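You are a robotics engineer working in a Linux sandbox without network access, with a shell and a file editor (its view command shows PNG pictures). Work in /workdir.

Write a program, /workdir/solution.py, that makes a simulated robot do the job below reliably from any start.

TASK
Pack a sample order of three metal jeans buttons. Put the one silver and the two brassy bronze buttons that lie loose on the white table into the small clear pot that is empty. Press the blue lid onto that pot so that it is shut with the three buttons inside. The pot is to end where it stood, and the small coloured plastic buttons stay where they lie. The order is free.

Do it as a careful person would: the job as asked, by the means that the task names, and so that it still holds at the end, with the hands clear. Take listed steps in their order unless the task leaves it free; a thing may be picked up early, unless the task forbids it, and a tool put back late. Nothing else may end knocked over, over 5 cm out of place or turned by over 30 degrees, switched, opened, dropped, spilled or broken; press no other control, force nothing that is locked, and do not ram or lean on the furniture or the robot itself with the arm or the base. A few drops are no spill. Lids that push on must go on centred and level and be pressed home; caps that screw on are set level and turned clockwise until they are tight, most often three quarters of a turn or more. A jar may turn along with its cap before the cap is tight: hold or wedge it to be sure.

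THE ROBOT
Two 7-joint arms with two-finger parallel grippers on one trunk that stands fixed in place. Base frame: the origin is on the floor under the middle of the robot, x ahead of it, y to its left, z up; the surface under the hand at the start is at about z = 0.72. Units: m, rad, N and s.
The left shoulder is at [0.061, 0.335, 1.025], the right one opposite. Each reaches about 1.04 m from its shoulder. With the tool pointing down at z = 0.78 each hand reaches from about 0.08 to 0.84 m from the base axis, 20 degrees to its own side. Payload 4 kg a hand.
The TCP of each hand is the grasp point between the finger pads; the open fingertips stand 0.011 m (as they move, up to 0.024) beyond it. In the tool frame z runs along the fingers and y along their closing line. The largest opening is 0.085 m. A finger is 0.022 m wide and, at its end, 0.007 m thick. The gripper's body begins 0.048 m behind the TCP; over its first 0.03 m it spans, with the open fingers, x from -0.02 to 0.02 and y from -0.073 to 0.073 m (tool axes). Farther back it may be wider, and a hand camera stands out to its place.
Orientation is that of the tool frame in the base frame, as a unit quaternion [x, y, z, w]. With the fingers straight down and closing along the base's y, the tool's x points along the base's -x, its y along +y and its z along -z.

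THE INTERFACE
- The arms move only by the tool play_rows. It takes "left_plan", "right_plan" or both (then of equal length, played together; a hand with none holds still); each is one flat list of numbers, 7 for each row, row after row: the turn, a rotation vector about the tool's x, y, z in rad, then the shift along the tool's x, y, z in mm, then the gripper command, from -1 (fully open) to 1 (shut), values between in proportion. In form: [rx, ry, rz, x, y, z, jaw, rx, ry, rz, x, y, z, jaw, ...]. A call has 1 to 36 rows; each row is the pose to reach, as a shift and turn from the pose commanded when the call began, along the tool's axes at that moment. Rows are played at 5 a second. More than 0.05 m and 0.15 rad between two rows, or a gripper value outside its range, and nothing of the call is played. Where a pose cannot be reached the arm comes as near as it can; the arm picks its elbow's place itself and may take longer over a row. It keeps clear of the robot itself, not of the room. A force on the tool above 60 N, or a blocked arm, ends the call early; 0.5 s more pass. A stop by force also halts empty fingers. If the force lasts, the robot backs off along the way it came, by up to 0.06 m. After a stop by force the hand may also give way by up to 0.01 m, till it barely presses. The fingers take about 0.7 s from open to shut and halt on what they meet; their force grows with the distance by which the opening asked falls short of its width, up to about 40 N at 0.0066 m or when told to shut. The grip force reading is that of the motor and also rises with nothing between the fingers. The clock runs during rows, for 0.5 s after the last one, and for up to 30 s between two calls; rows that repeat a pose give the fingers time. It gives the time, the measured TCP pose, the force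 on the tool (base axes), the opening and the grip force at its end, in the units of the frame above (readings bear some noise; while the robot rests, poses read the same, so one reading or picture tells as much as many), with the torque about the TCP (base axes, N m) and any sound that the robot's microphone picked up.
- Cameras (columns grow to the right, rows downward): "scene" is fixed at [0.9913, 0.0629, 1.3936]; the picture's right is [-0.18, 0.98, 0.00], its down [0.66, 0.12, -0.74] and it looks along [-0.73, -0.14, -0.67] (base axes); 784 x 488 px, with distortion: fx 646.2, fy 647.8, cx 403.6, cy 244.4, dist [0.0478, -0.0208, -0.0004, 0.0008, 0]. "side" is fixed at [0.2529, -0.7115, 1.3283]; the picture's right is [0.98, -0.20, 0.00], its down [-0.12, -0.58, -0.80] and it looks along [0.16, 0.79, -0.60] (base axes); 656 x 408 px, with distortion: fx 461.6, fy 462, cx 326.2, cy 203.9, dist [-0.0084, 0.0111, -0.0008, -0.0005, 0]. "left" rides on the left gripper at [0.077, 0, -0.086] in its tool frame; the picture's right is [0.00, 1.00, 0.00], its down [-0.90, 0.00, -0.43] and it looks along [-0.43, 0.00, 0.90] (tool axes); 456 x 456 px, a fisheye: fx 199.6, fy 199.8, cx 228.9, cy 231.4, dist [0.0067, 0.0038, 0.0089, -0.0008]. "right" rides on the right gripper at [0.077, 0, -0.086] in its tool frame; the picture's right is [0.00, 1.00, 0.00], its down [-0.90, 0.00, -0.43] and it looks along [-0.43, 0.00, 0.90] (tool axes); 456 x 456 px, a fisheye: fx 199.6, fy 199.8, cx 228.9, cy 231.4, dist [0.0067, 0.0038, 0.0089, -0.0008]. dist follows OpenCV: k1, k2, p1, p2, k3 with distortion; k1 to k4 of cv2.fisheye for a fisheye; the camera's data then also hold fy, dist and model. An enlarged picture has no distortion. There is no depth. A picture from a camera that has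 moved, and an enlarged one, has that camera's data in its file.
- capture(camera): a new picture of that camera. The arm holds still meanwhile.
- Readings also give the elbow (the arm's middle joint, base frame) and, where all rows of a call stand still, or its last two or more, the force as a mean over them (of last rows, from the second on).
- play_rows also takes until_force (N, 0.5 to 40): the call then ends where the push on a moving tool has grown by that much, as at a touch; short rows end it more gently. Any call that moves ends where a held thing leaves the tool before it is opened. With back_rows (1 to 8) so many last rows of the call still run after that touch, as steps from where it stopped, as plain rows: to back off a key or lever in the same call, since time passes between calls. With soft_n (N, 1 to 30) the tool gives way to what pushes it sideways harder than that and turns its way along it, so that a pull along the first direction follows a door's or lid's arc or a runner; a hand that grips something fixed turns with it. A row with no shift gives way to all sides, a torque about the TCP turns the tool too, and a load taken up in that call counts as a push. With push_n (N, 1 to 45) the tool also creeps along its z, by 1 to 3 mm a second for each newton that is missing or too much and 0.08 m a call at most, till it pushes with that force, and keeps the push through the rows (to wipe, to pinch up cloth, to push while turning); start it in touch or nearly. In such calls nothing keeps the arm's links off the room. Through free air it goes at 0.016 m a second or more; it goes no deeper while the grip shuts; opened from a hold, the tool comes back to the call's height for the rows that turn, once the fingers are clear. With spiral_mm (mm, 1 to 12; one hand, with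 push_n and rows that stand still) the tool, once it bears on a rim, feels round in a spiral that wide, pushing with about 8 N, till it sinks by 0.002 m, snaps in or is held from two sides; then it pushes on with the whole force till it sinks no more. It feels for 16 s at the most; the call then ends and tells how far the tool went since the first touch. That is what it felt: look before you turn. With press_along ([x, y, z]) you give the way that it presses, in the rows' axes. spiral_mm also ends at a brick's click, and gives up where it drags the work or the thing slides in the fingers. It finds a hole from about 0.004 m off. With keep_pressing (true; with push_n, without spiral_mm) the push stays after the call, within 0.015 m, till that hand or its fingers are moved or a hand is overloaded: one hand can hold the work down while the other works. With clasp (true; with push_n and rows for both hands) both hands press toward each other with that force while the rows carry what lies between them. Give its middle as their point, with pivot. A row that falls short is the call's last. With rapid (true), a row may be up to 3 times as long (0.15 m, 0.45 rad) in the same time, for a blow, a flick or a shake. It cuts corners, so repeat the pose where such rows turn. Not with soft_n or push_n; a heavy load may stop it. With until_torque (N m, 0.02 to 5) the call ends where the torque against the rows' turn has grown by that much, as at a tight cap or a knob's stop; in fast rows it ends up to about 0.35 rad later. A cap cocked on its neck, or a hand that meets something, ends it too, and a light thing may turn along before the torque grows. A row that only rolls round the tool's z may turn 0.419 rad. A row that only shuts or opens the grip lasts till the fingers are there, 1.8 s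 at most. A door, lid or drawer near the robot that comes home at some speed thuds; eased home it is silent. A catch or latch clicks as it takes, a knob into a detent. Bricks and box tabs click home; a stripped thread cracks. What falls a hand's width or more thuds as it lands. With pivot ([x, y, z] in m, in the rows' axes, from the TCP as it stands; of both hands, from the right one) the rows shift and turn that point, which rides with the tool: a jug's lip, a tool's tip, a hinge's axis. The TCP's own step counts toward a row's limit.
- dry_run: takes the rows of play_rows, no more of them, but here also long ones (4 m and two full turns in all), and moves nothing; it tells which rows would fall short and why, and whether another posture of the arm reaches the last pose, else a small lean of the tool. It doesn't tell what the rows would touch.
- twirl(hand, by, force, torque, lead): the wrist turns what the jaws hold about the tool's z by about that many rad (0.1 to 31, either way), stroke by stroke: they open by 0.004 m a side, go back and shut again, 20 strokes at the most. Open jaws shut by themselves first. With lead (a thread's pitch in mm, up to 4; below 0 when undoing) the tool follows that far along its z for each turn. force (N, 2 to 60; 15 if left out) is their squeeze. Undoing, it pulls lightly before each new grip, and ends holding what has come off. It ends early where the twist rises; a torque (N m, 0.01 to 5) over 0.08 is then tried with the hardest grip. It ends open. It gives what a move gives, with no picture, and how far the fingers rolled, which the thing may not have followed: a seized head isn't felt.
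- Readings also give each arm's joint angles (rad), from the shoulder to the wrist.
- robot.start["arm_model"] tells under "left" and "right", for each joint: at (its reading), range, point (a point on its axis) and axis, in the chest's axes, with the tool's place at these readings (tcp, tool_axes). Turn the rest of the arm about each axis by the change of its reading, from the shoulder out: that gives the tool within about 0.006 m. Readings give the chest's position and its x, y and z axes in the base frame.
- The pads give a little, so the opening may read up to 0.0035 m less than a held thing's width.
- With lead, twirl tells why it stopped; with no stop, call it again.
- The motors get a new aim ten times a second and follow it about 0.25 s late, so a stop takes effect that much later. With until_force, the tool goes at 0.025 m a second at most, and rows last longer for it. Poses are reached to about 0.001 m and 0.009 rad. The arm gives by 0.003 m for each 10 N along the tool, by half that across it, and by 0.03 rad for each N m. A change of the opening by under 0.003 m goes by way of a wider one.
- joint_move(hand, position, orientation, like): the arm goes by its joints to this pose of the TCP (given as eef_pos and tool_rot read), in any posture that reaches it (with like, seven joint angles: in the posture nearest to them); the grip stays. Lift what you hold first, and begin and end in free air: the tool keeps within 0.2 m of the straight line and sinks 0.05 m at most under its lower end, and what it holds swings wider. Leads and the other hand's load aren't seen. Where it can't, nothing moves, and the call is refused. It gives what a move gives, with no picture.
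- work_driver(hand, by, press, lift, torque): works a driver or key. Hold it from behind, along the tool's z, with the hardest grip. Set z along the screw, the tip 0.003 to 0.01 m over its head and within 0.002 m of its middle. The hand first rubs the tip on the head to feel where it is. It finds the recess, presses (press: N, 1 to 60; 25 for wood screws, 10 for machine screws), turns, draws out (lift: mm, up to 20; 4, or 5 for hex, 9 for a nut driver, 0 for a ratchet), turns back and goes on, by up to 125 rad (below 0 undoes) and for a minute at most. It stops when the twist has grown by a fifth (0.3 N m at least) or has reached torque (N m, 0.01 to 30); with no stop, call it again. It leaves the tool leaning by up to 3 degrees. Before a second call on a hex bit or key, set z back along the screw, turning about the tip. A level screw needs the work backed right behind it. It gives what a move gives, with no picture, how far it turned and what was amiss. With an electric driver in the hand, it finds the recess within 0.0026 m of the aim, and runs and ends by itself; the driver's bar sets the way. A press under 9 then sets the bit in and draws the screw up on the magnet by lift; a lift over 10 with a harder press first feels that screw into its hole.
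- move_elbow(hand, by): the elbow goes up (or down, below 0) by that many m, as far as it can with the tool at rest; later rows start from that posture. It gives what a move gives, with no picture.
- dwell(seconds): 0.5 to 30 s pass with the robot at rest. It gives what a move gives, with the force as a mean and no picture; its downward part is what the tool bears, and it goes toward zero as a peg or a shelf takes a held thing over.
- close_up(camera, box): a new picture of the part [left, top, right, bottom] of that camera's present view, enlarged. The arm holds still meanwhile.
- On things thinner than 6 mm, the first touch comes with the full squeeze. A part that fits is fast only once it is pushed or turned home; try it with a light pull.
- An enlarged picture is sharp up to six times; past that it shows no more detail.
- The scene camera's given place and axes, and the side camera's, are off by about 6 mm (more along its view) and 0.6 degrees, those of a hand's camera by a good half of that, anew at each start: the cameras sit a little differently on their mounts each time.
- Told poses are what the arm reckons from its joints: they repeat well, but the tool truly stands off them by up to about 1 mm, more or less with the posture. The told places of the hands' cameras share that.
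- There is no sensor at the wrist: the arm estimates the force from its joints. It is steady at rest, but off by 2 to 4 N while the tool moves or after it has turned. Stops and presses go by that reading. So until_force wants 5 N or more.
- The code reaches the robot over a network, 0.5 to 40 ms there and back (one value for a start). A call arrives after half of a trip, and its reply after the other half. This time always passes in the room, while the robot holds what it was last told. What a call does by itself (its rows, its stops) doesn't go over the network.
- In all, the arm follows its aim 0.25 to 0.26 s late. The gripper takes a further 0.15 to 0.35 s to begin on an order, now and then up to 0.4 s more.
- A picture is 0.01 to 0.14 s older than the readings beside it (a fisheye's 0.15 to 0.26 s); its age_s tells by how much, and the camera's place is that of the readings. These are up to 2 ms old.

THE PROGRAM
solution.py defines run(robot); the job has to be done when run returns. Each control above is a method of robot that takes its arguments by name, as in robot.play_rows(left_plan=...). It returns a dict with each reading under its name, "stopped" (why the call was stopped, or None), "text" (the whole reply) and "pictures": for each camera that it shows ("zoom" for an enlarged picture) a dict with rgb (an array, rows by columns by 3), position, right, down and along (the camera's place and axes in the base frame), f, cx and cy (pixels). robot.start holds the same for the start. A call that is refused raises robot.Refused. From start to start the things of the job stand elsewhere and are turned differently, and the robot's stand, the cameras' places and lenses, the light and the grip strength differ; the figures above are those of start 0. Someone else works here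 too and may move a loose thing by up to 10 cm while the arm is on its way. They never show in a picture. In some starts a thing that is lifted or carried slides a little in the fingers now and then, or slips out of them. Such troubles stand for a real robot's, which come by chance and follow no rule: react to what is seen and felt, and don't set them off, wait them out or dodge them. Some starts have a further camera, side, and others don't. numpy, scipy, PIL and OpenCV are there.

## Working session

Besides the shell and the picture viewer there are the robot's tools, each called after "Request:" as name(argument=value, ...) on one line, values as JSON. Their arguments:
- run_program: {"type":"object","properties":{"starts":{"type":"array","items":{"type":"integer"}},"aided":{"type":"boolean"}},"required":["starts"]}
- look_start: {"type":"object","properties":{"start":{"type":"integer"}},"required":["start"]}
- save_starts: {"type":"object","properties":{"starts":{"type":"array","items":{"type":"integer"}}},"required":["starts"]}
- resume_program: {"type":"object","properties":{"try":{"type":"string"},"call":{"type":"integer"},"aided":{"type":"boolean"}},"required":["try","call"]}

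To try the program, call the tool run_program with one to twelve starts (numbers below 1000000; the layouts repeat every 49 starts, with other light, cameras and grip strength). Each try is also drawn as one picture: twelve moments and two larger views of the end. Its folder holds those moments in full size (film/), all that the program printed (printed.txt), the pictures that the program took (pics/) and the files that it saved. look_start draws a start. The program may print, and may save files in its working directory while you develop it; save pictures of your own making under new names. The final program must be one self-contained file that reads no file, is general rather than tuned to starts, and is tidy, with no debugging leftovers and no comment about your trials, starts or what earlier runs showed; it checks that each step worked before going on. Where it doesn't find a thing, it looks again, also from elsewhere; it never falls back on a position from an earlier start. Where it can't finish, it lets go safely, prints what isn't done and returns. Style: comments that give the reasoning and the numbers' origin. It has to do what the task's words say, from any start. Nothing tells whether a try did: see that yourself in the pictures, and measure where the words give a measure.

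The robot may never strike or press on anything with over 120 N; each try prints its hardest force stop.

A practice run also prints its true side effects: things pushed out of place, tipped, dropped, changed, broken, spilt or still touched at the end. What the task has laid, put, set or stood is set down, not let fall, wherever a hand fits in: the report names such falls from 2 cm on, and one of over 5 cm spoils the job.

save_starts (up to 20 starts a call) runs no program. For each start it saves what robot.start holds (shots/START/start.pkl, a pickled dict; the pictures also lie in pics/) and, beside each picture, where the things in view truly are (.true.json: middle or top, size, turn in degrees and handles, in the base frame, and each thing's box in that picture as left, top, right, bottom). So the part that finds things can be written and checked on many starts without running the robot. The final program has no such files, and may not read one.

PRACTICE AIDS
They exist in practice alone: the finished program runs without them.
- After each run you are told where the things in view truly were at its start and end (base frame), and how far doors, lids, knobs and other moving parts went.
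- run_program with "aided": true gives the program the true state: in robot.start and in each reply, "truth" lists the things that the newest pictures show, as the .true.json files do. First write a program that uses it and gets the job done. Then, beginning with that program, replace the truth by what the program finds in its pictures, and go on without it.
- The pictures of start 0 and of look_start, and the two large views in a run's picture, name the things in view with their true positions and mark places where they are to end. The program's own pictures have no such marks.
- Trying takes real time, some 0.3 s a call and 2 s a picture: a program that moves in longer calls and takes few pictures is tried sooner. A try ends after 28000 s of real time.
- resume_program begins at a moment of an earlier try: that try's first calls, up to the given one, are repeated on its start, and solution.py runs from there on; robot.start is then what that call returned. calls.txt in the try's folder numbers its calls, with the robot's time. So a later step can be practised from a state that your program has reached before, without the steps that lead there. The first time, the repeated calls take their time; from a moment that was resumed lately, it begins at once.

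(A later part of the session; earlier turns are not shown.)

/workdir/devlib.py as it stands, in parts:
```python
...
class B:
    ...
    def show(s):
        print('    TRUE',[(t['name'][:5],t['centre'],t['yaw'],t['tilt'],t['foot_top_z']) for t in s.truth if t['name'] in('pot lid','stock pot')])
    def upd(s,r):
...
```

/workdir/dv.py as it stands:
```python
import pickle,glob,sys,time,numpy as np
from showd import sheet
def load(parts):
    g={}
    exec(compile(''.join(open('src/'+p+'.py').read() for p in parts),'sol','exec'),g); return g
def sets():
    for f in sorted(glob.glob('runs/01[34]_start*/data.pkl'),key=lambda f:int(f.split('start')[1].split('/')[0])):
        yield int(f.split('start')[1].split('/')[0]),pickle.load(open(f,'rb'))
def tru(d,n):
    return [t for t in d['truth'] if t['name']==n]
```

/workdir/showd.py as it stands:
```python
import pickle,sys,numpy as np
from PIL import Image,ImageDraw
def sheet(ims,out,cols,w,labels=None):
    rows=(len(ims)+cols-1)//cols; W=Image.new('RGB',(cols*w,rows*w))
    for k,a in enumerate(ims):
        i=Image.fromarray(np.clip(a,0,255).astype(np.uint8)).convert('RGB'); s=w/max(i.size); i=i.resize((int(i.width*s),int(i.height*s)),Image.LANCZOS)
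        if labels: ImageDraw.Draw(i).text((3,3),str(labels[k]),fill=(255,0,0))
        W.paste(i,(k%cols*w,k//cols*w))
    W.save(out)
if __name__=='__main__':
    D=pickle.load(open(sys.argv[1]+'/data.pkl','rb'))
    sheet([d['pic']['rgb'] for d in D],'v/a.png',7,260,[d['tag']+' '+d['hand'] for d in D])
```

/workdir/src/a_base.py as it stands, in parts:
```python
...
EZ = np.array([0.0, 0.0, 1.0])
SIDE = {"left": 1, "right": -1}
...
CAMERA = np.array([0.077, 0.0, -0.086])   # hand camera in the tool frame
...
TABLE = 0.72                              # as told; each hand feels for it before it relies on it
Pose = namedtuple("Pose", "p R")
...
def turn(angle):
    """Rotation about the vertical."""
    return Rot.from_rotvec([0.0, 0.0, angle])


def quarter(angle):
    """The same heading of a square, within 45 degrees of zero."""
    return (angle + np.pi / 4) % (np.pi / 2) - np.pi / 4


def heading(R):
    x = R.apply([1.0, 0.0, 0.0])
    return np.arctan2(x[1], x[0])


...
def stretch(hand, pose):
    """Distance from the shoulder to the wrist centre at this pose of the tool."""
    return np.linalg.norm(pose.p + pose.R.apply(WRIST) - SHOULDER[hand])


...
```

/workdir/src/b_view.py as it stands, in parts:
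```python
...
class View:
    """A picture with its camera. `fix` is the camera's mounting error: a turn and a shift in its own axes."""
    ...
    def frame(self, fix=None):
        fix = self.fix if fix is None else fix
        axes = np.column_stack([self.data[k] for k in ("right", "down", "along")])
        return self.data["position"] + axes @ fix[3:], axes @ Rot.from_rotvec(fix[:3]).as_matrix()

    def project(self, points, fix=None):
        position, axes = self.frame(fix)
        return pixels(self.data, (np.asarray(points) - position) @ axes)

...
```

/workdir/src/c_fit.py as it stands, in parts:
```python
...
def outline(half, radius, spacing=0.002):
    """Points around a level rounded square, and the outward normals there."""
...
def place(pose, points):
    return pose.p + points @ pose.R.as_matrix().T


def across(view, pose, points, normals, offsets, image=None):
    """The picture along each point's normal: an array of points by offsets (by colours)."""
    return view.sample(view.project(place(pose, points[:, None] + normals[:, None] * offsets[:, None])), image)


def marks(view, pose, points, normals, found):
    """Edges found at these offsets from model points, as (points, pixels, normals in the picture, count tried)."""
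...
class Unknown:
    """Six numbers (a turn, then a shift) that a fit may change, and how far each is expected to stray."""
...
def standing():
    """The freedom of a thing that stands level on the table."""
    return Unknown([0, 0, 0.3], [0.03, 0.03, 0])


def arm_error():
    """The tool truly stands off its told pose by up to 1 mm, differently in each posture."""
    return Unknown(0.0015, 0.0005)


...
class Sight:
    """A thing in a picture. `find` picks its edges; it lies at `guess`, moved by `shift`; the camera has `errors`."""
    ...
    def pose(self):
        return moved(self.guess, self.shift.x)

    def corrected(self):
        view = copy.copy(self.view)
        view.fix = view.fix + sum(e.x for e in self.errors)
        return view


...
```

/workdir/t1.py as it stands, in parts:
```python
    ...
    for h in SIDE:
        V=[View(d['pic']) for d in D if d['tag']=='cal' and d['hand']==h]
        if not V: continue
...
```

```bash
cd /workdir; cat > t2.py <<'E'
from dv import *
g=load(['a_base','b_view','c_fit']); globals().update(g)
np.set_printoptions(linewidth=200,suppress=True,precision=2)
for s,D in sets():
    if s not in (1,15,9): continue
    for d in D:
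        R=Rot.from_quat(d['tool'][1]); p=d['tool'][0]
        cam=R.inv().apply(d['pic']['position']-p)
        print(s,d['tag'],d['hand'],'tool-aim',(p-d['aim'])*1000,'cam',(cam-CAMERA)*1000,'age',d['pic']['age_s'],'along',R.inv().apply(d['pic']['along'])*1000,'stretch',round(stretch(d['hand'],Pose(p,R)),3))
E
python t2.py | head -52
```

```text
1 cal left tool-aim [-0.12 -0.21 -0.06] cam [-0.55  0.06  0.06] age 0.183 along [-429.21    0.99  903.17] stretch 0.521
1 cal left tool-aim [ 0.21 -0.19 -0.08] cam [ 0.    0.24 -0.14] age 0.184 along [-431.4    -1.23  902.15] stretch 0.558
1 cal left tool-aim [ 0.2  -0.1  -0.48] cam [ 0.02  0.35 -0.2 ] age 0.181 along [-430.54    0.14  902.62] stretch 0.587
1 cal left tool-aim [-0.22  0.38  0.48] cam [ 0.1  -0.11  0.19] age 0.181 along [-430.33    0.78  902.75] stretch 0.468
1 cal left tool-aim [-0.17 -0.18 -0.06] cam [ 0.05  0.04 -0.04] age 0.174 along [-430.61    0.14  902.51] stretch 0.526
1 cal left tool-aim [-0.    0.09 -0.26] cam [0.07 0.43 0.04] age 0.181 along [-430.51    0.4   902.56] stretch 0.33
1 survey left tool-aim [-0.6 -0.   0.1] cam [0.07 0.53 0.05] age 0.181 along [-430.21   -1.17  902.84] stretch 0.636
1 survey left tool-aim [0.4 0.8 0.3] cam [0.14 0.73 0.21] age 0.177 along [-432.11   -1.27  901.78] stretch 0.414
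1 pot left tool-aim [ 0.06  0.1  -0.03] cam [0.04 0.37 0.21] age 0.183 along [-431.81   -0.51  901.88] stretch 0.665
1 button left tool-aim [-0.24 -0.1   0.26] cam [-0.06  0.27  0.21] age 0.179 along [-432.01   -0.71  901.88] stretch 0.475
1 sorting left tool-aim [0.53 0.05 0.37] cam [-0.16  0.35 -0.11] age 0.183 along [-430.26   -0.11  902.63] stretch 0.685
1 cal right tool-aim [ 0.11 -0.2  -0.04] cam [-0.61 -1.15 -1.27] age 0.234 along [-431.43    0.86  902.18] stretch 0.677
1 cal right tool-aim [ 0.31  0.21 -0.28] cam [ 0.46 -1.14 -1.22] age 0.202 along [-431.14    0.64  902.3 ] stretch 0.558
1 cal right tool-aim [ 0.03 -0.06  0.09] cam [ 0.36 -0.52 -1.43] age 0.206 along [-429.16    1.27  903.36] stretch 0.671
1 cal right tool-aim [ 0.17 -0.26  0.32] cam [ 0.59  0.92 -1.4 ] age 0.209 along [-430.18   -0.87  902.73] stretch 0.689
1 cal right tool-aim [-0.17  0.08 -0.16] cam [-0.4   0.78 -1.69] age 0.212 along [-429.51    1.31  903.02] stretch 0.683
1 cal right tool-aim [-0.    0.21 -0.36] cam [ 1.35  0.29 -0.97] age 0.232 along [-431.7    -1.93  902.02] stretch 0.551
1 survey right tool-aim [-0.2  0.  -0.1] cam [ 0.78 -0.61 -1.45] age 0.202 along [-430.21   -0.22  902.74] stretch 0.548
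1 survey right tool-aim [-0.1 -0.1 -0.5] cam [ 0.85 -0.51 -1.49] age 0.231 along [-431.62   -0.63  902.08] stretch 0.343
1 survey right tool-aim [ 0.2 -0.2 -0.2] cam [ 0.62 -0.71 -1.36] age 0.204 along [-430.5     0.13  902.56] stretch 0.314
1 pot right tool-aim [ 0.26  0.1  -0.53] cam [ 0.52 -0.66 -1.86] age 0.209 along [-430.6     0.56  902.56] stretch 0.517
1 button right tool-aim [-0.14 -0.3  -0.14] cam [ 0.62 -0.58 -1.46] age 0.205 along [-430.5    -1.04  902.56] stretch 0.334
1 button right tool-aim [-0.34 -0.3  -0.24] cam [ 0.92 -0.66 -1.36] age 0.211 along [-430.7     0.66  902.46] stretch 0.329
1 heldwide left tool-aim [-2.59  3.18 -2.31] cam [-0.63  0.28 -0.01] age 0.196 along [-429.71    0.15  903.04] stretch 0.501
1 heldpot left tool-aim [-2.59  3.18 -2.31] cam [-0.63  0.28 -0.01] age 0.169 along [-429.71    0.15  903.04] stretch 0.501
1 heldlid left tool-aim [-2.59  3.18 -2.31] cam [-0.63  0.28 -0.01] age 0.176 along [-429.73    0.26  902.97] stretch 0.501
1 heldwide right tool-aim [ 3.7  -3.87  0.39] cam [ 1.1  -0.3  -1.11] age 0.215 along [-429.9    -0.9   902.89] stretch 0.455
1 heldpot right tool-aim [ 3.7  -3.87  0.39] cam [ 1.1  -0.3  -1.11] age 0.232 along [-429.9    -0.9   902.89] stretch 0.455
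1 heldlid right tool-aim [ 3.7  -3.87  0.39] cam [ 1.1  -0.3  -1.11] age 0.205 along [-429.9    -0.9   902.89] stretch 0.455
1 over left tool-aim [-2.58  2.96 -2.51] cam [-0.13  0.32  0.  ] age 0.178 along [-430.71   -2.07  902.57] stretch 0.481
1 over right tool-aim [ 3.81 -3.99  0.59] cam [ 1.35 -0.41 -0.96] age 0.218 along [-429.41   -0.4   903.1 ] stretch 0.535
9 cal left tool-aim [-0.12 -0.51 -0.16] cam [ 0.28 -0.17  0.22] age 0.171 along [-428.91   -0.41  903.3 ] stretch 0.548
9 cal left tool-aim [-0.49  0.21 -0.28] cam [-0.13 -0.24  0.08] age 0.178 along [-429.68    0.32  903.01] stretch 0.57
9 cal left tool-aim [ 0.5   0.3  -0.08] cam [-0.41 -0.3  -0.18] age 0.181 along [-429.35   -0.58  903.12] stretch 0.621
9 cal left tool-aim [-0.32 -0.42  0.08] cam [-0.48  0.42 -0.03] age 0.178 along [-431.51   -0.87  902.12] stretch 0.515
9 cal left tool-aim [-0.17  0.22  0.74] cam [-0.3   0.5  -0.06] age 0.164 along [-430.93   -1.75  902.39] stretch 0.561
9 cal left tool-aim [ 0.1  -0.11  0.24] cam [-0.59  0.05 -0.14] age 0.163 along [-430.68   -2.52  902.57] stretch 0.352
9 survey left tool-aim [-0.4 -0.1  0.3] cam [-0.53 -0.31  0.15] age 0.157 along [-429.11   -0.79  903.24] stretch 0.637
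9 survey left tool-aim [-0.1 -0.1  0.1] cam [-0.16 -0.53  0.21] age 0.184 along [-430.52   -0.54  902.59] stretch 0.415
9 pot left tool-aim [-0.04 -0.03 -0.3 ] cam [-0.37  0.05 -0.35] age 0.18 along [-429.82    0.12  902.93] stretch 0.673
9 button left tool-aim [0.16 0.8  0.06] cam [-0.36 -0.08  0.21] age 0.164 along [-430.71   -0.15  902.49] stretch 0.493
9 button left tool-aim [-0.74 -0.1   0.16] cam [ 0.04 -0.28  0.31] age 0.158 along [-430.41   -0.35  902.69] stretch 0.435
9 sorting left tool-aim [ 0.08  0.49 -0.15] cam [-0.47 -0.03  0.19] age 0.155 along [-431.06   -1.03  902.33] stretch 0.685
9 cal right tool-aim [ 0.42 -0.2  -0.05] cam [ 0.16  0.66 -1.68] age 0.213 along [-429.5    -2.22  903.05] stretch 0.677
9 cal right tool-aim [ 0.31 -0.09  0.52] cam [-0.64  0.21 -1.46] age 0.2 along [-431.03   -0.57  902.29] stretch 0.627
9 cal right tool-aim [-0.24 -0.41  0.26] cam [-0.79  0.11 -1.39] age 0.192 along [-428.89   -0.31  903.4 ] stretch 0.673
9 cal right tool-aim [-0.   -0.17 -0.31] cam [-0.66  0.08 -1.35] age 0.188 along [-430.31    0.33  902.68] stretch 0.669
9 cal right tool-aim [-0.12 -0.05 -0.05] cam [-0.39 -0.78 -1.75] age 0.207 along [-430.52    0.9   902.59] stretch 0.685
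9 cal right tool-aim [-0.1  -0.19 -0.36] cam [-0.45  0.56 -1.68] age 0.206 along [-429.96   -0.79  902.86] stretch 0.619
9 survey right tool-aim [-0.4  0.2  0.2] cam [-0.68  0.8  -1.45] age 0.192 along [-429.6    -1.87  903.06] stretch 0.549
9 survey right tool-aim [-0.1 -0.4 -0.1] cam [-0.88  0.7  -1.55] age 0.209 along [-429.2    -1.77  903.26] stretch 0.345
9 survey right tool-aim [-0.2  0.1  0.2] cam [-0.78  0.63 -1.25] age 0.213 along [-429.8    -0.27  902.86] stretch 0.314Exception ignored on flushing sys.stdout:
BrokenPipeError: [Errno 32] Broken pipe
```

```bash
cd /workdir; cat > t2.py <<'E'
from dv import *
g=load(['a_base','b_view','c_fit']); globals().update(g)
np.set_printoptions(linewidth=200,suppress=True,precision=2)
for s,D in sets():
    if s==1: print(D[0]['tool'][0].tolist(),D[0]['tool'][1].tolist(),[np.array(D[0]['pic'][k]).tolist() for k in ('position','right','along')])
    for h in SIDE:
        # told camera = tool*mount + base offset?
        A=[];b=[]
        for d in D:
            if d['hand']!=h: continue
            R=Rot.from_quat(d['tool'][1]); p=d['tool'][0]
            A.append(np.c_[R.as_matrix(),np.eye(3)]); b.append(d['pic']['position']-p-R.apply(CAMERA))
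        A=np.vstack(A); b=np.concatenate(b)*1000; x=np.linalg.lstsq(A,b,rcond=None)[0]
        line=f'{s} {h} mount {x[:3]} base {x[3:]} res {np.std(A@x-b):.2f}'
        for mode in (0,1):
            V=[]
            for d in D:
                if d['tag']=='cal' and d['hand']==h:
                    pic=dict(d['pic'])
                    if mode: pic['position']=d['tool'][0]+Rot.from_quat(d['tool'][1]).apply(CAMERA)
                    V.append(View(pic))
            t=[tru(d,'pot lid') for d in D if d['tag']=='cal'][0][0]
            P=Pose(np.r_[t['centre'][:2],0.72],turn(np.radians(t['yaw']))); sh=standing(); m=Unknown(0.006,0.0035)
            S=[Sight(v,lid_edges,P,sh,(m,arm_error())) for v in V]; fit(S,[0.012,0.005,0.002,0.002])
            line+=f" | {sh.x[3:5]*1000} {np.mean([np.linalg.norm(x.errors[1].x[3:])*1000 for x in S]):.2f}"
        print(line)
E
python t2.py
```

```text
[0.5151, 0.1227, 0.8533] [0.7677275050949548, 0.640772566101388, -0.0019992903778514445, -0.0009996451889257222] [[0.5292, 0.198, 0.9391], [0.9839, -0.1785, -0.0032], [-0.0797, -0.4234, -0.9024]]
1 left mount [-0.12  0.06 -0.32] base [ 0.07 -0.36 -0.34] res 0.14 | [-0.8  -0.31] 0.28 | [-0.52 -0.24] 0.28
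1 right mount [-0.16 -0.06 -0.1 ] base [0.84 0.51 1.38] res 0.14 | [ 0.21 -2.01] 0.66 | [-0.38 -1.09] 0.47
2 left mount [-0.05  0.03 -0.4 ] base [ 0.27 -0.07 -0.47] res 0.13 | [ 0.11 -0.59] 0.34 | [ 0.16 -0.36] 0.38
2 right mount [1.14 0.08 1.21] base [-0.06  1.02  2.1 ] res 0.13 | [ 1.31 -0.68] 0.51 | [ 0.17 -0.55] 0.26
3 left mount [-0.22 -0.    0.07] base [-0.21  0.33  0.02] res 0.14 | [0.54 0.22] 0.24 | [0.18 0.04] 0.17
3 right mount [-0.13 -0.03 -0.14] base [-0.86 -0.65  1.31] res 0.15 | [-0.61  0.27] 0.55 | [-0.03 -0.49] 0.41
5 left mount [-0.16  0.02 -0.22] base [ 0.2  -0.04 -0.2 ] res 0.16 | [-0.04 -0.22] 0.24 | [ 0.04 -0.02] 0.30
5 right mount [-0.29 -0.05 -0.07] base [0.13 0.69 1.09] res 0.16 | [ 1.79 -0.22] 0.53 | [1.02 0.01] 0.31
9 left mount [-0.1   0.15  0.03] base [-0.19  0.36 -0.04] res 0.17 | [0.93 0.51] 0.30 | [0.56 0.29] 0.31
9 right mount [-0.18  0.04 -0.01] base [-0.54 -0.64  1.37] res 0.14 | [ 0.  -0.1] 0.30 | [ 0.42 -0.46] 0.25
11 left mount [-0.26  0.04  0.06] base [0.26 0.01 0.19] res 0.18 | [0.32 0.76] 0.36 | [0.29 1.02] 0.31
11 right mount [-0.35  0.09  0.03] base [-0.12  0.9   1.29] res 0.15 | [ 2.28 -1.14] 0.50 | [ 1.08 -0.97] 0.37
15 left mount [-0.33 -0.01 -0.01] base [ 0.34 -0.31 -0.05] res 0.13 | [0.04 0.18] 0.18 | [0.3  0.46] 0.22
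15 right mount [-0.12  0.09 -0.31] base [0.64 0.93 1.32] res 0.17 | [ 1.62 -1.23] 0.78 | [ 0.61 -0.55] 0.54
17 left mount [-0.29  0.01 -0.28] base [-0.09 -0.18 -0.29] res 0.15 | [-0.16 -0.16] 0.30 | [ 0.02 -0.23] 0.28
17 right mount [-0.15  0.1   0.34] base [ 0.71 -0.15  1.4 ] res 0.23 | [-0.66 -1.59] 0.47 | [-0.55 -0.78] 0.35
20 left mount [-0.19 -0.14  0.02] base [ 0.25 -0.18 -0.02] res 0.14 | [0.32 0.05] 0.26 | [0.5  0.34] 0.26
20 right mount [-0.24  0.1  -0.12] base [0.11 0.91 1.15] res 0.13 | [2.07 1.3 ] 0.53 | [1.14 1.48] 0.37
21 left mount [-0.11 -0.06 -0.29] base [-0.15  0.37 -0.39] res 0.17 | [0.58 0.21] 0.34 | [0.23 0.01] 0.44
21 right mount [-0.21 -0.02 -0.07] base [-0.76 -0.54  1.32] res 0.15 | [-0.16  0.77] 0.43 | [0.2  0.17] 0.31
24 left mount [-0.02 -0.03 -0.27] base [-0.12  0.29 -0.28] res 0.13 | [ 0.16 -0.23] 0.21 | [-0.11 -0.32] 0.27
24 right mount [-0.15 -0.13 -0.37] base [-0.83 -0.4   0.94] res 0.16 | [0.57 0.4 ] 0.53 | [ 0.93 -0.32] 0.51
26 left mount [-0.21 -0.01 -0.19] base [ 0.37 -0.04 -0.3 ] res 0.13 | [ 0.3  -0.12] 0.58 | [0.36 0.3 ] 0.64
26 right mount [-0.21 -0.09  0.06] base [-0.23  0.79  1.3 ] res 0.13 | [ 0.81 -0.37] 0.51 | [-0.08 -0.49] 0.53
```

```bash
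cd /workdir; cat >> dv.py <<'E'
def pic(d):
    from scipy.spatial.transform import Rotation as Rot
    p=dict(d['pic']); p['position']=d['tool'][0]+Rot.from_quat(d['tool'][1]).apply([0.077,0,-0.086]); return p
E
sed -i "s/View(d\['pic'\])/View(pic(d))/" t1.py; python t1.py >/dev/null 2>&1
cat > t3.py <<'E'
from dv import *
g=load(['a_base','b_view','c_fit']); globals().update(g)
C=pickle.load(open('cal.pkl','rb')); ims=[];lab=[]
E_=outline(0.047,0.019,0.0007)
for s,D in sets():
    if s not in (1,5,9,20,21): continue
    for d in D:
        if d['tag'] in('pot','heldpot'):
            t=[x for e in D if e['tag']==d['tag'] for x in tru(e,'stock pot')][0]
            P=Pose(np.r_[t['centre'][:2],0.765],turn(np.radians(t['yaw'])))
            v=View(pic(d),C[s,d['hand']][0])
            a=across(v,P,*E_,np.linspace(-0.008,0.005,53)).transpose(1,0,2)
            a=np.nan_to_num((a-np.nanmedian(a,(0,1)))*4+128); a[32,::4]=(255,0,0)
            ims.append(a); ims.append(np.zeros((3,)+a.shape[1:]))
            print(s,d['tag'],d['hand'],end='; ')
n=len(ims)//2
im=np.hstack([np.vstack(ims[:n]),np.vstack(ims[n:])])
cv2.imwrite('v/a.png',cv2.resize(np.clip(im,0,255).astype(np.uint8)[...,::-1],None,fx=1.9,fy=1.9))
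E
python t3.py
```

```text
1 pot left; 1 pot right; 1 heldpot left; 1 heldpot right; 5 pot left; 5 pot right; 5 heldpot left; 5 heldpot right; 9 pot left; 9 pot right; 9 heldpot left; 9 heldpot right; 20 pot left; 20 pot right; 20 heldpot left; 20 heldpot right; 21 pot left; 21 pot right; 21 heldpot left; 21 heldpot right; 
```

View /workdir/v/a.png

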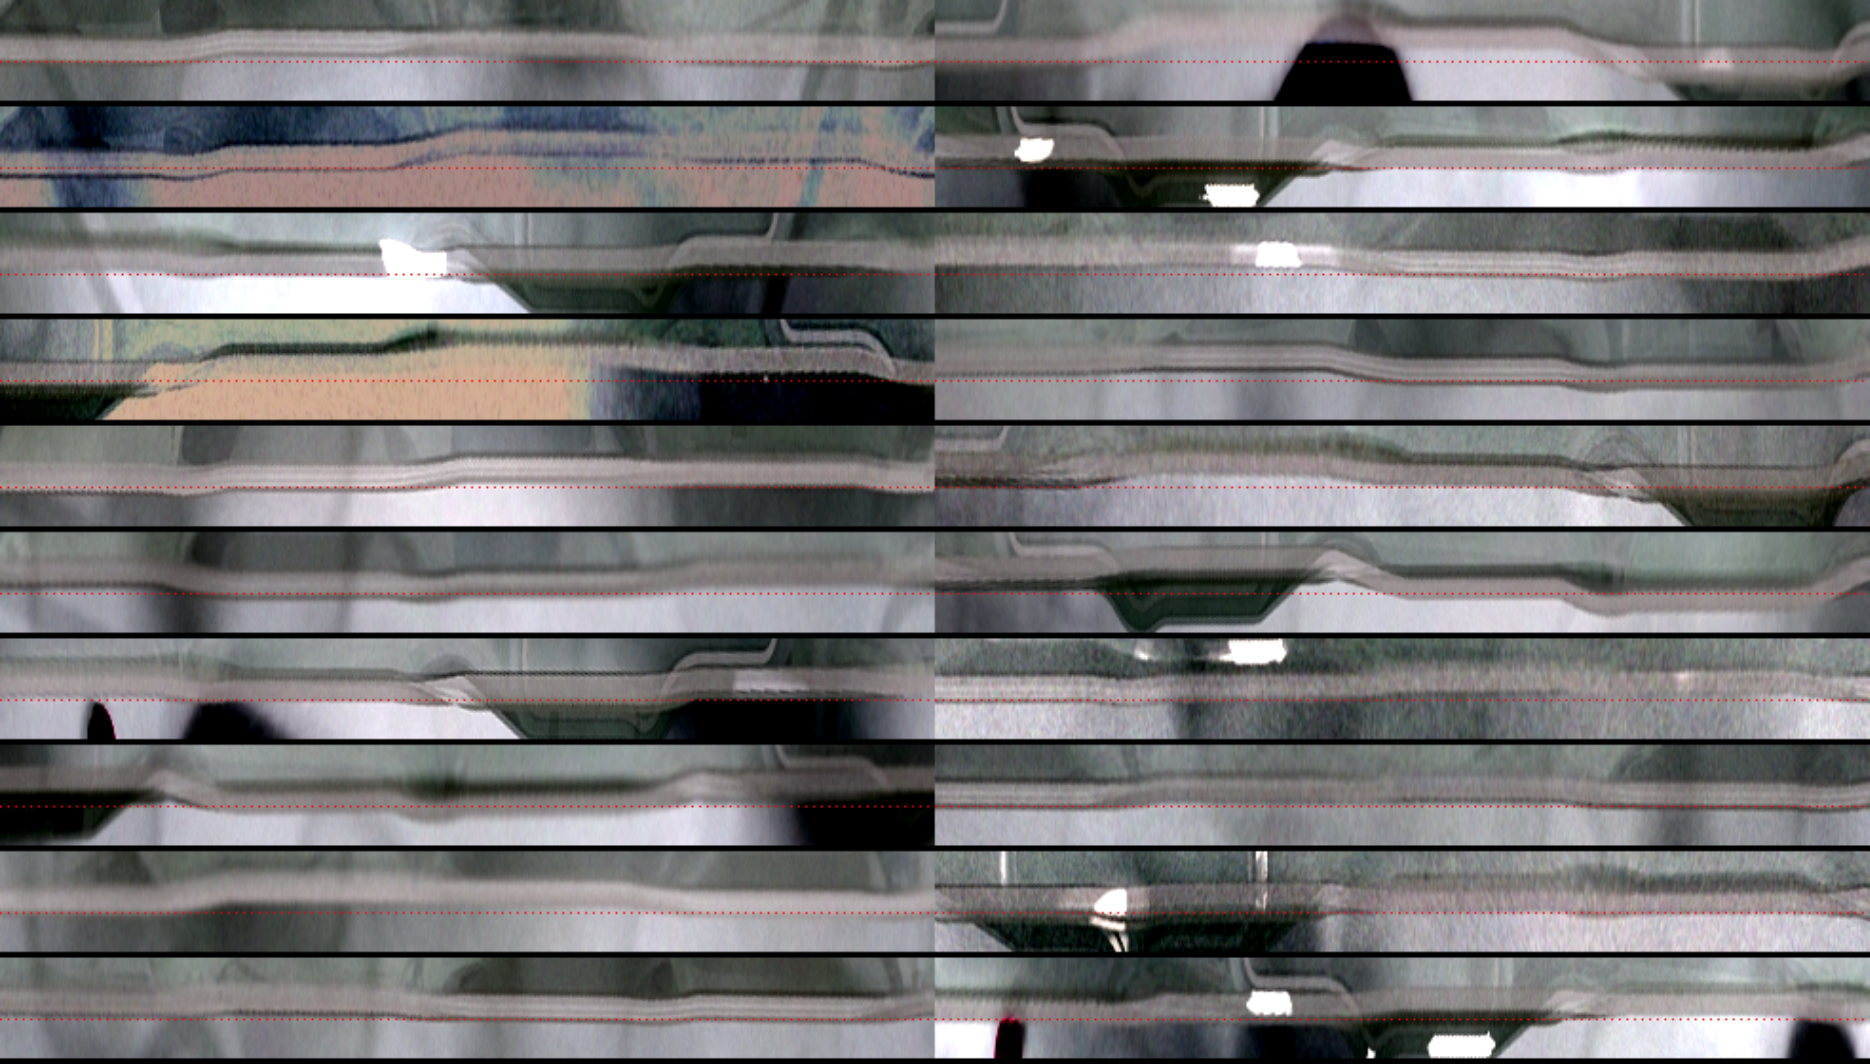

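```bash
cd /workdir; cat > src/d_pot.py <<'E'


# ---------------------------------------------------------------- the pot
POT_HALF, POT_HEIGHT, RIM_WIDTH = 0.047, 0.045, 0.0026
RIM = TABLE + POT_HEIGHT
POT_EDGE = outline(POT_HALF - RIM_WIDTH / 2, 0.018)     # the middle of the rim's flat top
K=dict(c=1.5,neg=0.5,sig=0.0003,sm=2.0,w=0.0026)

def rim_edges(view, pose, reach):
    """The middle of the rim's flat top: a band, mostly lighter and warmer than the clear wall beside it."""
    points, normals = POT_EDGE
    step = 0.0001
    count, half = int(reach / step), round(K['w'] / 2 / step)
    offsets = np.arange(-count - half, count + half + 1) * step
    red, green, blue = np.moveaxis(np.log(across(view, pose, points, normals, offsets) + 8), -1, 0)
    tone = green + K['c'] * (red - green)
    slope = ndimage.gaussian_filter(tone, (0.7, K['sig'] / step), order=(0, 1), mode=("wrap", "nearest")) / step
    slope = np.tanh(slope / 60)           # 6 % in a millimetre: a dark thing's edge counts no more than the rim's
    rise, fall = slope[:, :-2 * half], -slope[:, 2 * half:]
    score = np.maximum(rise, -K['neg'] * rise) + np.maximum(fall, -K['neg'] * fall)
    score = ndimage.gaussian_filter1d(score, K['sm'], 0, mode="wrap")
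    k = np.argmax(np.nan_to_num(score), 1)
    good = (score[np.arange(len(k)), k] > 0.15) & (k > 0) & (k < 2 * count)
    return marks(view, pose, points, normals, np.where(good, (k - count) * step, np.nan))
E
cat > t4.py <<'E'
from dv import *
g=load(['a_base','b_view','c_fit','d_pot']); globals().update(g)
np.set_printoptions(linewidth=200,suppress=True,precision=2)
C=pickle.load(open('cal.pkl','rb')); SETS=list(sets())
def ev(verbose=False):
    res={'pot':[],'heldpot':[]}; sup={'pot':[],'heldpot':[]}; bias=[]; prof={'pot':[],'heldpot':[]}; dz={'pot':[],'heldpot':[]}
    for s,D in SETS:
        top={}
        for d in D:
            if d['tag'] in res:
                t=[x for e in D if e['tag']==d['tag'] for x in tru(e,'stock pot')][0]
                P=Pose(np.r_[t['centre'][:2],0.765],turn(np.radians(t['yaw'])))
                v=View(pic(d),C[s,d['hand']][0]); sh=standing(); er=Unknown(0,0.0005)
                S=Sight(v,rim_edges,P,sh,(er,)); fit([S],[0.005,0.002,0.0015])
                pts,uv,n,_=rim_edges(S.corrected(),S.pose,0.0015); m=((S.corrected().project(place(S.pose,pts))-uv)*n).sum(1)*1000
                e=(S.pose.p-P.p)[:2]*1000; to=(v.frame()[0]-P.p)[:2]; to/=np.linalg.norm(to)
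                # error with the camera error folded in
                res[d['tag']].append([*e,np.degrees(sh.x[2])]); sup[d['tag']].append([S.support,np.median(abs(m)),np.mean(m),er.x[5]*1000])
                if d['tag']=='pot': top[d['hand']]=S.pose
                else: dd=(S.pose.p-top[d['hand']].p)[:2]*1000; bias.append([dd@to,(dd[0]*to[1]-dd[1]*to[0]),np.degrees(quarter(heading(S.pose.R)-heading(top[d['hand']].R)))*SIDE[d['hand']]])
                if verbose: print(s,d['tag'],d['hand'],np.array(res[d['tag']][-1]),np.array(sup[d['tag']][-1]))
    for k in res: print('  ',k,'mean',np.mean(res[k],0),'sd',np.std(res[k],0),'sup',np.mean(sup[k],0),np.min(sup[k],0)[0].round(2))
    print('   oblique-top: mean',np.mean(bias,0),'sd',np.std(bias,0))
ev(True)
for k,vals in dict(c=[0,3,5],neg=[0,1],sig=[0.0002,0.0005],w=[0.0022,0.003]).items():
    old=K[k]
    for x in vals: K[k]=x; print(k,x); ev()
    K[k]=old
E
python t4.py 2>&1 | tail -62
```

```text
11 pot right [ 0.52  0.31 -0.27] [ 0.86  0.19 -0.19 -1.52]
11 heldpot left [-0.02 -1.75 -0.77] [ 0.93  0.13 -0.07 -1.62]
11 heldpot right [ 1.16  2.05 -0.19] [ 1.    0.13 -0.04 -0.73]
15 pot left [-0.62  0.14  0.42] [ 0.98  0.19 -0.16 -1.6 ]
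15 pot right [0.09 0.46 0.32] [ 0.85  0.22 -0.27 -1.52]
15 heldpot left [1.27 0.23 0.38] [ 0.98  0.13 -0.04 -1.43]
15 heldpot right [1.73 2.82 0.37] [ 0.97  0.16  0.   -0.97]
17 pot left [-0.32 -0.34  0.12] [ 1.    0.18 -0.12 -1.62]
17 pot right [ 0.3  -1.11 -0.01] [ 1.    0.23 -0.16 -1.6 ]
20 pot left [-0.03  0.21 -0.43] [ 1.    0.21 -0.16 -2.01]
20 pot right [-0.78  1.4   0.12] [ 1.    0.13 -0.13 -1.57]
20 heldpot left [ 1.32  0.52 -0.41] [ 0.99  0.16 -0.02 -1.55]
20 heldpot right [-0.46  4.    0.2 ] [ 0.98  0.13 -0.02 -1.  ]
21 pot left [ 0.27 -0.38 -0.03] [ 1.    0.22 -0.17 -1.95]
21 pot right [-0.09  0.11  0.07] [ 0.99  0.24 -0.16 -1.7 ]
21 heldpot left [ 0.59 -1.5   0.11] [ 0.98  0.15 -0.03 -0.87]
21 heldpot right [ 1.35  0.92 -0.02] [ 0.93  0.13  0.01 -1.14]
24 pot left [ 0.75 -1.03 -0.24] [ 1.    0.2  -0.11 -1.45]
24 pot right [ 1.16  0.71 -0.03] [ 0.95  0.22 -0.1  -2.06]
24 heldpot left [ 0.76 -1.41 -0.33] [ 0.97  0.12 -0.04 -0.97]
24 heldpot right [ 2.43  0.96 -0.05] [ 0.96  0.14  0.02 -0.98]
26 pot left [-0.51 -0.98 -0.62] [ 1.    0.12 -0.09 -1.66]
26 pot right [ 0.48 -0.64 -0.21] [ 0.97  0.17 -0.09 -1.15]
   pot mean [ 0.   -0.1  -0.07] sd [0.53 0.65 0.36] sup [ 0.94  0.21 -0.18 -1.57] 0.73
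   heldpot mean [ 1.07  0.69 -0.03] sd [0.77 1.54 0.33] sup [ 0.95  0.17 -0.05 -1.27] 0.79
   oblique-top: mean [-1.66  0.28  0.01] sd [0.73 0.71 0.72]
c 0
   pot mean [-0.02 -0.18 -0.07] sd [0.54 0.63 0.32] sup [ 0.93  0.2  -0.15 -1.42] 0.67
   heldpot mean [ 1.02  0.68 -0.04] sd [0.73 1.56 0.33] sup [ 0.94  0.16 -0.04 -1.25] 0.79
   oblique-top: mean [-1.71  0.27  0.01] sd [0.86 0.69 0.68]
c 3
   pot mean [ 0.   -0.05 -0.03] sd [0.55 0.67 0.36] sup [ 0.94  0.21 -0.18 -1.59] 0.78
   heldpot mean [ 1.11  0.7  -0.03] sd [0.79 1.51 0.32] sup [ 0.94  0.17 -0.05 -1.3 ] 0.81
   oblique-top: mean [-1.67  0.29  0.  ] sd [0.69 0.73 0.77]
c 5
   pot mean [ 0.02 -0.03 -0.01] sd [0.54 0.66 0.36] sup [ 0.92  0.21 -0.19 -1.55] 0.74
   heldpot mean [1.11 0.74 0.  ] sd [0.8  1.51 0.36] sup [ 0.91  0.18 -0.08 -1.29] 0.78
   oblique-top: mean [-1.66  0.3   0.07] sd [0.72 0.72 0.73]
neg 0
   pot mean [-0.08 -0.12 -0.12] sd [0.58 0.67 0.51] sup [ 0.92  0.26 -0.14 -1.46] 0.36
   heldpot mean [ 1.14  0.68 -0.03] sd [0.79 1.54 0.33] sup [ 0.96  0.17 -0.07 -1.44] 0.89
   oblique-top: mean [-1.72  0.25 -0.1 ] sd [0.72 0.82 0.87]
neg 1
   pot mean [-0.01 -0.11 -0.07] sd [0.54 0.65 0.32] sup [ 0.91  0.2  -0.14 -1.36] 0.76
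   heldpot mean [ 0.91 -0.12 -0.04] sd [0.63 0.97 0.32] sup [ 0.86  0.2  -0.03 -0.93] 0.57
   oblique-top: mean [-0.88  0.02  0.06] sd [1.01 0.96 0.66]
sig 0.0002
   pot mean [ 0.02 -0.11 -0.07] sd [0.53 0.66 0.35] sup [ 0.96  0.21 -0.17 -1.58] 0.71
   heldpot mean [ 1.07  0.66 -0.03] sd [0.77 1.57 0.32] sup [ 0.94  0.16 -0.05 -1.29] 0.77
   oblique-top: mean [-1.68  0.29  0.02] sd [0.69 0.69 0.69]
sig 0.0005
   pot mean [-0.08 -0.11 -0.06] sd [0.57 0.65 0.36] sup [ 0.9   0.21 -0.18 -1.5 ] 0.67
   heldpot mean [ 1.01  0.76 -0.  ] sd [0.75 1.44 0.31] sup [ 0.96  0.15 -0.05 -1.2 ] 0.77
   oblique-top: mean [-1.63  0.26 -0.01] sd [0.9  0.75 0.75]
w 0.0022
   pot mean [ 0.06 -0.32 -0.04] sd [0.51 0.64 0.32] sup [ 0.97  0.21 -0.11 -1.3 ] 0.83
   heldpot mean [ 1.05  0.63 -0.04] sd [0.74 1.56 0.32] sup [ 0.93  0.16 -0.07 -1.32] 0.8
   oblique-top: mean [-1.71  0.41 -0.01] sd [0.85 0.67 0.75]
w 0.003
   pot mean [-0.04  0.07 -0.09] sd [0.57 0.66 0.35] sup [ 0.89  0.21 -0.19 -1.59] 0.74
   heldpot mean [1.03 0.78 0.04] sd [0.76 1.4  0.32] sup [ 0.94  0.17 -0.08 -1.15] 0.82
   oblique-top: mean [-1.54  0.15  0.01] sd [0.78 0.75 0.73]
```

```bash
cd /workdir; cat > t4.py <<'E'
from dv import *
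g=load(['a_base','b_view','c_fit','d_pot']); globals().update(g)
np.set_printoptions(linewidth=200,suppress=True,precision=2)
C=pickle.load(open('cal.pkl','rb')); SETS=list(sets())
def ev(z,verbose=False):
    res={'pot':[],'heldpot':[]}; sup={'pot':[],'heldpot':[]}; bias={h:[] for h in SIDE}; prof={'pot':[],'heldpot':[]}
    for s,D in SETS:
        top={}
        if s==3: continue
        for d in D:
            if d['tag'] in res:
                t=[x for e in D if e['tag']==d['tag'] for x in tru(e,'stock pot')][0]
                P=Pose(np.r_[t['centre'][:2],z],turn(np.radians(t['yaw'])))
                v=View(pic(d),C[s,d['hand']][0]); sh=Unknown([0,0,.3],[.03,.03,.003])
                S=Sight(v,rim_edges,P,sh); fit([S],[0.005,0.002,0.0015])
                pts,uv,n,_=rim_edges(S.corrected(),S.pose,0.0015); m=((S.corrected().project(place(S.pose,pts))-uv)*n).sum(1)*1000
                idx=[np.argmin(np.linalg.norm(g['POT_EDGE'][0]-p,axis=1)) for p in pts]; full=np.full(len(g['POT_EDGE'][0]),np.nan); full[idx]=m; prof[d['tag']].append(full.reshape(4,-1))
                ray=S.pose.p-v.frame()[0]; at=S.pose.p+ray*(z-S.pose.p[2])/ray[2]
                e=(at-P.p)[:2]*1000; to=(v.frame()[0]-P.p)[:2]; to/=np.linalg.norm(to)
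                res[d['tag']].append([*e,np.degrees(sh.x[2])]); sup[d['tag']].append([S.support,np.median(abs(m)),np.mean(m),sh.x[5]*1000])
                if d['tag']=='pot': top[d['hand']]=Pose(at,S.pose.R)
                else: dd=(at-top[d['hand']].p)[:2]*1000; bias[d['hand']].append([dd@to,(dd[0]*to[1]-dd[1]*to[0]),np.degrees(quarter(heading(S.pose.R)-heading(top[d['hand']].R)))])
                if verbose: print(s,d['tag'],d['hand'],np.array(res[d['tag']][-1]),np.array(sup[d['tag']][-1]))
    for k in res: print('  ',k,'mean',np.mean(res[k],0),'sd',np.std(res[k],0),'sup',np.mean(sup[k],0),np.min(sup[k],0)[0].round(2),'zsd',np.std(sup[k],0)[3].round(2))
    for h in SIDE: print('   oblique-top:',h,'mean',np.mean(bias[h],0),'sd',np.std(bias[h],0))
    if verbose: print(np.nanmedian(prof['pot'],(0,1)))
for half,rad,z in ((0.0457,0.018,0.765),(0.045,0.0175,0.765),(0.045,0.019,0.765),(0.045,0.0175,0.766)):
    g['POT_EDGE']=outline(half,rad); print(half,rad,z); ev(z,verbose=(half,rad,z)==(0.045,0.0175,0.765))
E
python t4.py 2>&1 | tail -62
```

```text
0.0457 0.018 0.765
   pot mean [ 0.36 -0.06 -0.08] sd [0.62 0.68 0.27] sup [ 0.96  0.11  0.05 -2.31] 0.9 zsd 1.41
   heldpot mean [ 0.51  0.75 -0.08] sd [0.7  1.07 0.29] sup [ 0.95  0.13  0.06 -1.65] 0.87 zsd 0.52
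   oblique-top: left mean [ 0.11  0.39 -0.06] sd [0.64 0.79 0.09]
   oblique-top: right mean [-1.    0.13  0.03] sd [1.17 0.24 0.09]
0.045 0.0175 0.765
1 pot left [-0.2  -0.78 -0.28] [0.98 0.09 0.04 0.21]
1 pot right [ 1.46 -0.69 -0.01] [ 1.    0.09  0.04 -0.37]
1 heldpot left [ 0.65  0.58 -0.23] [0.96 0.13 0.07 0.06]
1 heldpot right [ 1.09 -0.77 -0.08] [ 0.96  0.23 -0.05 -0.6 ]
2 pot left [ 0.34 -0.2  -0.22] [ 0.99  0.11 -0.01  0.24]
2 pot right [0.96 0.31 0.09] [ 0.97  0.19 -0.07  0.63]
5 pot left [ 0.45 -1.01 -0.01] [0.96 0.09 0.07 1.64]
5 pot right [0.42 0.99 0.12] [0.98 0.   0.04 0.24]
5 heldpot left [ 0.69  0.36 -0.11] [1.   0.13 0.08 0.43]
5 heldpot right [0.88 1.92 0.17] [ 0.99  0.12 -0.02  1.01]
9 pot left [-0.07  1.09 -0.13] [ 0.99  0.1   0.04 -0.7 ]
9 pot right [ 0.54  0.14 -0.35] [0.98 0.11 0.04 0.19]
9 heldpot left [ 0.37  2.   -0.07] [ 0.91  0.12  0.05 -0.36]
9 heldpot right [ 0.97  0.19 -0.3 ] [0.93 0.13 0.06 0.37]
11 pot left [-0.39 -0.07 -0.66] [ 0.95  0.1   0.11 -0.09]
11 pot right [ 0.84  0.21 -0.3 ] [ 0.98  0.2  -0.02  0.59]
11 heldpot left [-1.38 -0.78 -0.74] [ 0.96  0.12 -0.03  0.1 ]
11 heldpot right [ 1.01  1.4  -0.11] [ 1.    0.12 -0.    1.27]
15 pot left [-0.22  0.03  0.42] [0.95 0.15 0.04 0.24]
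15 pot right [0.85 0.2  0.31] [ 0.95  0.11  0.06 -0.3 ]
15 heldpot left [0.16 1.17 0.39] [0.99 0.13 0.03 0.28]
15 heldpot right [1.4  1.97 0.39] [0.99 0.12 0.06 0.94]
17 pot left [ 0.17 -0.28  0.07] [1.   0.08 0.04 0.37]
17 pot right [ 0.93 -1.07  0.06] [1.   0.12 0.02 0.24]
20 pot left [ 0.06  0.85 -0.3 ] [ 1.    0.1   0.03 -0.09]
20 pot right [-0.19  1.41  0.15] [0.99 0.1  0.05 0.25]
20 heldpot left [-0.06  1.09 -0.35] [0.98 0.09 0.07 0.18]
20 heldpot right [-0.42  2.99  0.12] [1.   0.13 0.01 0.76]
21 pot left [0.05 0.59 0.08] [ 0.98  0.09  0.06 -0.29]
21 pot right [ 0.53  0.11 -0.07] [ 0.97  0.09  0.08 -0.04]
21 heldpot left [ 0.39 -0.52  0.09] [0.98 0.1  0.02 1.14]
21 heldpot right [0.3  0.52 0.02] [0.96 0.12 0.07 0.74]
24 pot left [ 0.73 -0.43 -0.23] [1.   0.09 0.05 0.64]
24 pot right [ 1.71  0.7  -0.11] [ 0.94  0.09  0.09 -0.26]
24 heldpot left [ 0.6  -0.46 -0.3 ] [0.99 0.11 0.03 0.98]
24 heldpot right [ 1.58  0.57 -0.06] [0.98 0.13 0.07 0.78]
26 pot left [-0.48 -0.62 -0.59] [1.   0.09 0.06 0.46]
26 pot right [ 0.95 -0.33 -0.38] [0.98 0.19 0.   0.93]
   pot mean [ 0.43  0.05 -0.11] sd [0.58 0.67 0.26] sup [0.98 0.11 0.04 0.21] 0.94 zsd 0.49
   heldpot mean [ 0.51  0.76 -0.07] sd [0.7  1.07 0.28] sup [0.97 0.13 0.03 0.5 ] 0.91 zsd 0.52
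   oblique-top: left mean [ 0.13  0.4  -0.03] sd [0.65 0.8  0.06]
   oblique-top: right mean [-0.72  0.16  0.05] sd [0.74 0.2  0.08]
[ 0.    0.    0.    0.    0.    0.    0.    0.    0.    0.    0.    0.    0.    0.   -0.09 -0.04  0.    0.    0.    0.    0.    0.    0.    0.    0.    0.    0.    0.    0.09  0.13  0.2   0.27  0.36
  0.39  0.45  0.4   0.35  0.28  0.2   0.12  0.09]
0.045 0.019 0.765
   pot mean [ 0.43  0.07 -0.1 ] sd [0.58 0.68 0.25] sup [0.8  0.12 0.2  0.14] 0.7 zsd 0.51
   heldpot mean [ 0.52  0.75 -0.08] sd [0.68 1.11 0.3 ] sup [0.8  0.14 0.2  0.49] 0.77 zsd 0.54
   oblique-top: left mean [ 0.1   0.37 -0.06] sd [0.63 0.8  0.07]
   oblique-top: right mean [-0.7   0.16  0.07] sd [0.77 0.24 0.09]
0.045 0.0175 0.766
   pot mean [ 0.58  0.12 -0.1 ] sd [0.62 0.7  0.26] sup [ 0.98  0.1   0.04 -0.77] 0.93 zsd 0.49
   heldpot mean [ 0.03  0.74 -0.07] sd [0.8  1.01 0.28] sup [ 0.97  0.13  0.03 -0.49] 0.91 zsd 0.53
   oblique-top: left mean [ 0.96  0.31 -0.03] sd [0.7  0.8  0.05]
   oblique-top: right mean [0.28 0.31 0.05] sd [0.8  0.23 0.07]
```

```bash
cd /workdir; sed -i 's/^POT_EDGE = .*/POT_EDGE = outline(0.045, 0.0165)     # the middle of the rim'"'"'s flat top/' src/d_pot.py; cat > t5.py <<'E'
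from dv import *
g=load(['a_base','b_view','c_fit','d_pot']); globals().update(g)
np.set_printoptions(linewidth=200,suppress=True,precision=2)
C=pickle.load(open('cal.pkl','rb')); ims=[]; diff=[]
def draw(S):
    v=S.corrected(); im=v.rgb.astype(np.uint8).copy(); pts,uv,n,_=S.find(v,S.pose,0.002); m=((v.project(place(S.pose,pts))-uv)*n).sum(1)
    for p,e in zip(uv,m): cv2.circle(im,tuple(int(round(x)) for x in p),2,(0,255,0) if abs(e)<0.0003 else (255,255,0) if abs(e)<0.0006 else (255,0,0),-1)
    return im
for s,D in sets():
    H={(d['tag'],d['hand']):d for d in D}
    if ('heldlid','left') not in H: continue
    tp=[x for e in D if e['tag']=='heldpot' for x in tru(e,'stock pot')][0]; tl=[x for e in D if e['tag']=='heldlid' for x in tru(e,'pot lid')][0]
    P=Pose(np.r_[tp['centre'][:2],0.765],turn(np.radians(tp['yaw']))); L=Pose(np.r_[tl['centre'][:2],0.777],turn(np.radians(tl['yaw'])))
    print(s,'true lid',tl['centre'],tl['yaw'],tl['tilt'],tl['foot_top_z']); r=[]
    for hs in (['left'],['right'],['left','right']):
        ps=standing(); ls=Unknown(0.1,0.01); S=[]
        for h in hs:
            er=Unknown(0.002,0.001)
            S+=[Sight(View(pic(H['heldpot',h]),C[s,h][0]),rim_edges,P,ps,(er,)),Sight(View(pic(H['heldlid',h]),C[s,h][0]),lid_edges,L,ls,(er,))]
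        fit(S,[0.008,0.004,0.002,0.0015])
        rel=(S[1].pose.p-S[0].pose.p)-(L.p-P.p); tilt=np.degrees(S[1].pose.R.apply(EZ)[:2])
        r.append(np.r_[rel*1000,tilt,np.degrees(ls.x[2]-ps.x[2])])
        print('   ',hs[0][0]+hs[-1][0],r[-1],np.array([x.support for x in S]))
    diff.append(r[0]-r[1])
    if s in(1,3,9,21): ims+=[draw(x) for x in S]
print(np.mean(diff,0),np.std(diff,0))
sheet(ims,'v/a.png',4,400)
E
python t5.py
```

```text
1 true lid [0.459, -0.206, 0.781] 131.0 2 [0.774, 0.787]
    ll [-0.37 -1.25 -0.77 -1.54  1.19 -0.22] [1.   0.71]
    rr [-0.56 -0.85 -0.86 -0.37  0.35  0.04] [1.   0.72]
    lr [-0.41 -1.13 -0.14 -1.05  0.66 -0.09] [1.   0.71 1.   0.71]
3 true lid [0.426, -0.03, 0.779] 95.0 3 [0.771, 0.787]
    ll [-0.38 -0.42 -2.99  2.43 -0.38 -0.18] [0.92 0.7 ]
    rr [-0.37 -0.07 -2.38  2.8  -2.06  0.08] [1.   0.71]
    lr [-0.34 -0.1  -1.84  2.51 -1.52  0.  ] [0.91 0.7  1.   0.71]
5 true lid [0.535, -0.143, 0.781] 101.0 3 [0.772, 0.789]
    ll [-0.18 -1.97 -1.17  1.84  3.12  0.82] [1.  0.7]
    rr [-0.32 -1.05 -1.42  2.1   1.38  1.14] [0.98 0.7 ]
    lr [-0.26 -1.54 -0.35  1.68  2.18  1.  ] [1.   0.7  0.98 0.7 ]
9 true lid [0.495, -0.184, 0.781] 55.0 1 [0.775, 0.788]
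    ll [-1.3  -1.28 -0.94  1.04 -0.54 -0.31] [0.98 0.7 ]
    rr [-0.27  0.2  -0.06 -0.22 -2.25 -0.01] [1.   0.71]
    lr [-0.64 -0.23  0.79  0.03 -1.53 -0.19] [0.96 0.63 1.   0.71]
11 true lid [0.616, 0.011, 0.781] 112.0 2 [0.774, 0.788]
    ll [ 0.27 -1.06 -0.65  1.85  2.22  0.53] [1.  0.7]
    rr [-0.01 -0.48 -0.94  2.85  0.02  1.03] [0.98 0.7 ]
    lr [ 0.16 -0.83  0.38  2.1   1.05  0.81] [0.99 0.69 0.98 0.68]
15 true lid [0.526, -0.151, 0.781] 103.0 2 [0.773, 0.788]
    ll [-0.42 -2.25 -0.85  1.72  2.07  0.48] [1.   0.71]
    rr [-0.76 -0.72 -1.13  2.26  0.3   0.62] [1.  0.7]
    lr [-0.61 -1.64  0.21  1.72  1.2   0.55] [1.   0.7  1.   0.67]
20 true lid [0.52, -0.359, 0.781] 122.0 1 [0.774, 0.787]
    ll [-0.15 -0.96 -0.5  -0.63  1.39  0.8 ] [1.  0.4]
    rr [-0.18 -1.07 -0.85  0.68  0.71  0.54] [1.  0.7]
    lr [-0.17 -0.98 -0.61  0.59  0.78  0.72] [1.   0.36 1.   0.7 ]
21 true lid [0.582, -0.258, 0.78] 54.0 2 [0.774, 0.787]
    ll [-1.1  -1.61 -1.6   1.81 -0.51 -0.24] [1.  0.7]
    rr [-0.66 -0.07 -1.1   0.56 -2.09 -0.09] [1.  0.7]
    lr [-1.13 -0.58 -0.05  0.85 -1.32 -0.06] [1.   0.59 1.   0.69]
24 true lid [0.525, -0.252, 0.781] 60.0 1 [0.775, 0.788]
    ll [-1.48 -1.78 -1.1   1.71 -0.17  0.63] [1.  0.7]
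    rr [-0.97 -0.53 -0.4   0.59 -1.72  0.62] [0.98 0.72]
    lr [-1.21 -0.88  0.46  0.83 -1.01  0.64] [1.   0.62 0.98 0.71]
[-0.11 -0.88 -0.16 -0.11  1.53 -0.18] [0.43 0.57 0.47 0.99 0.45 0.21]
```

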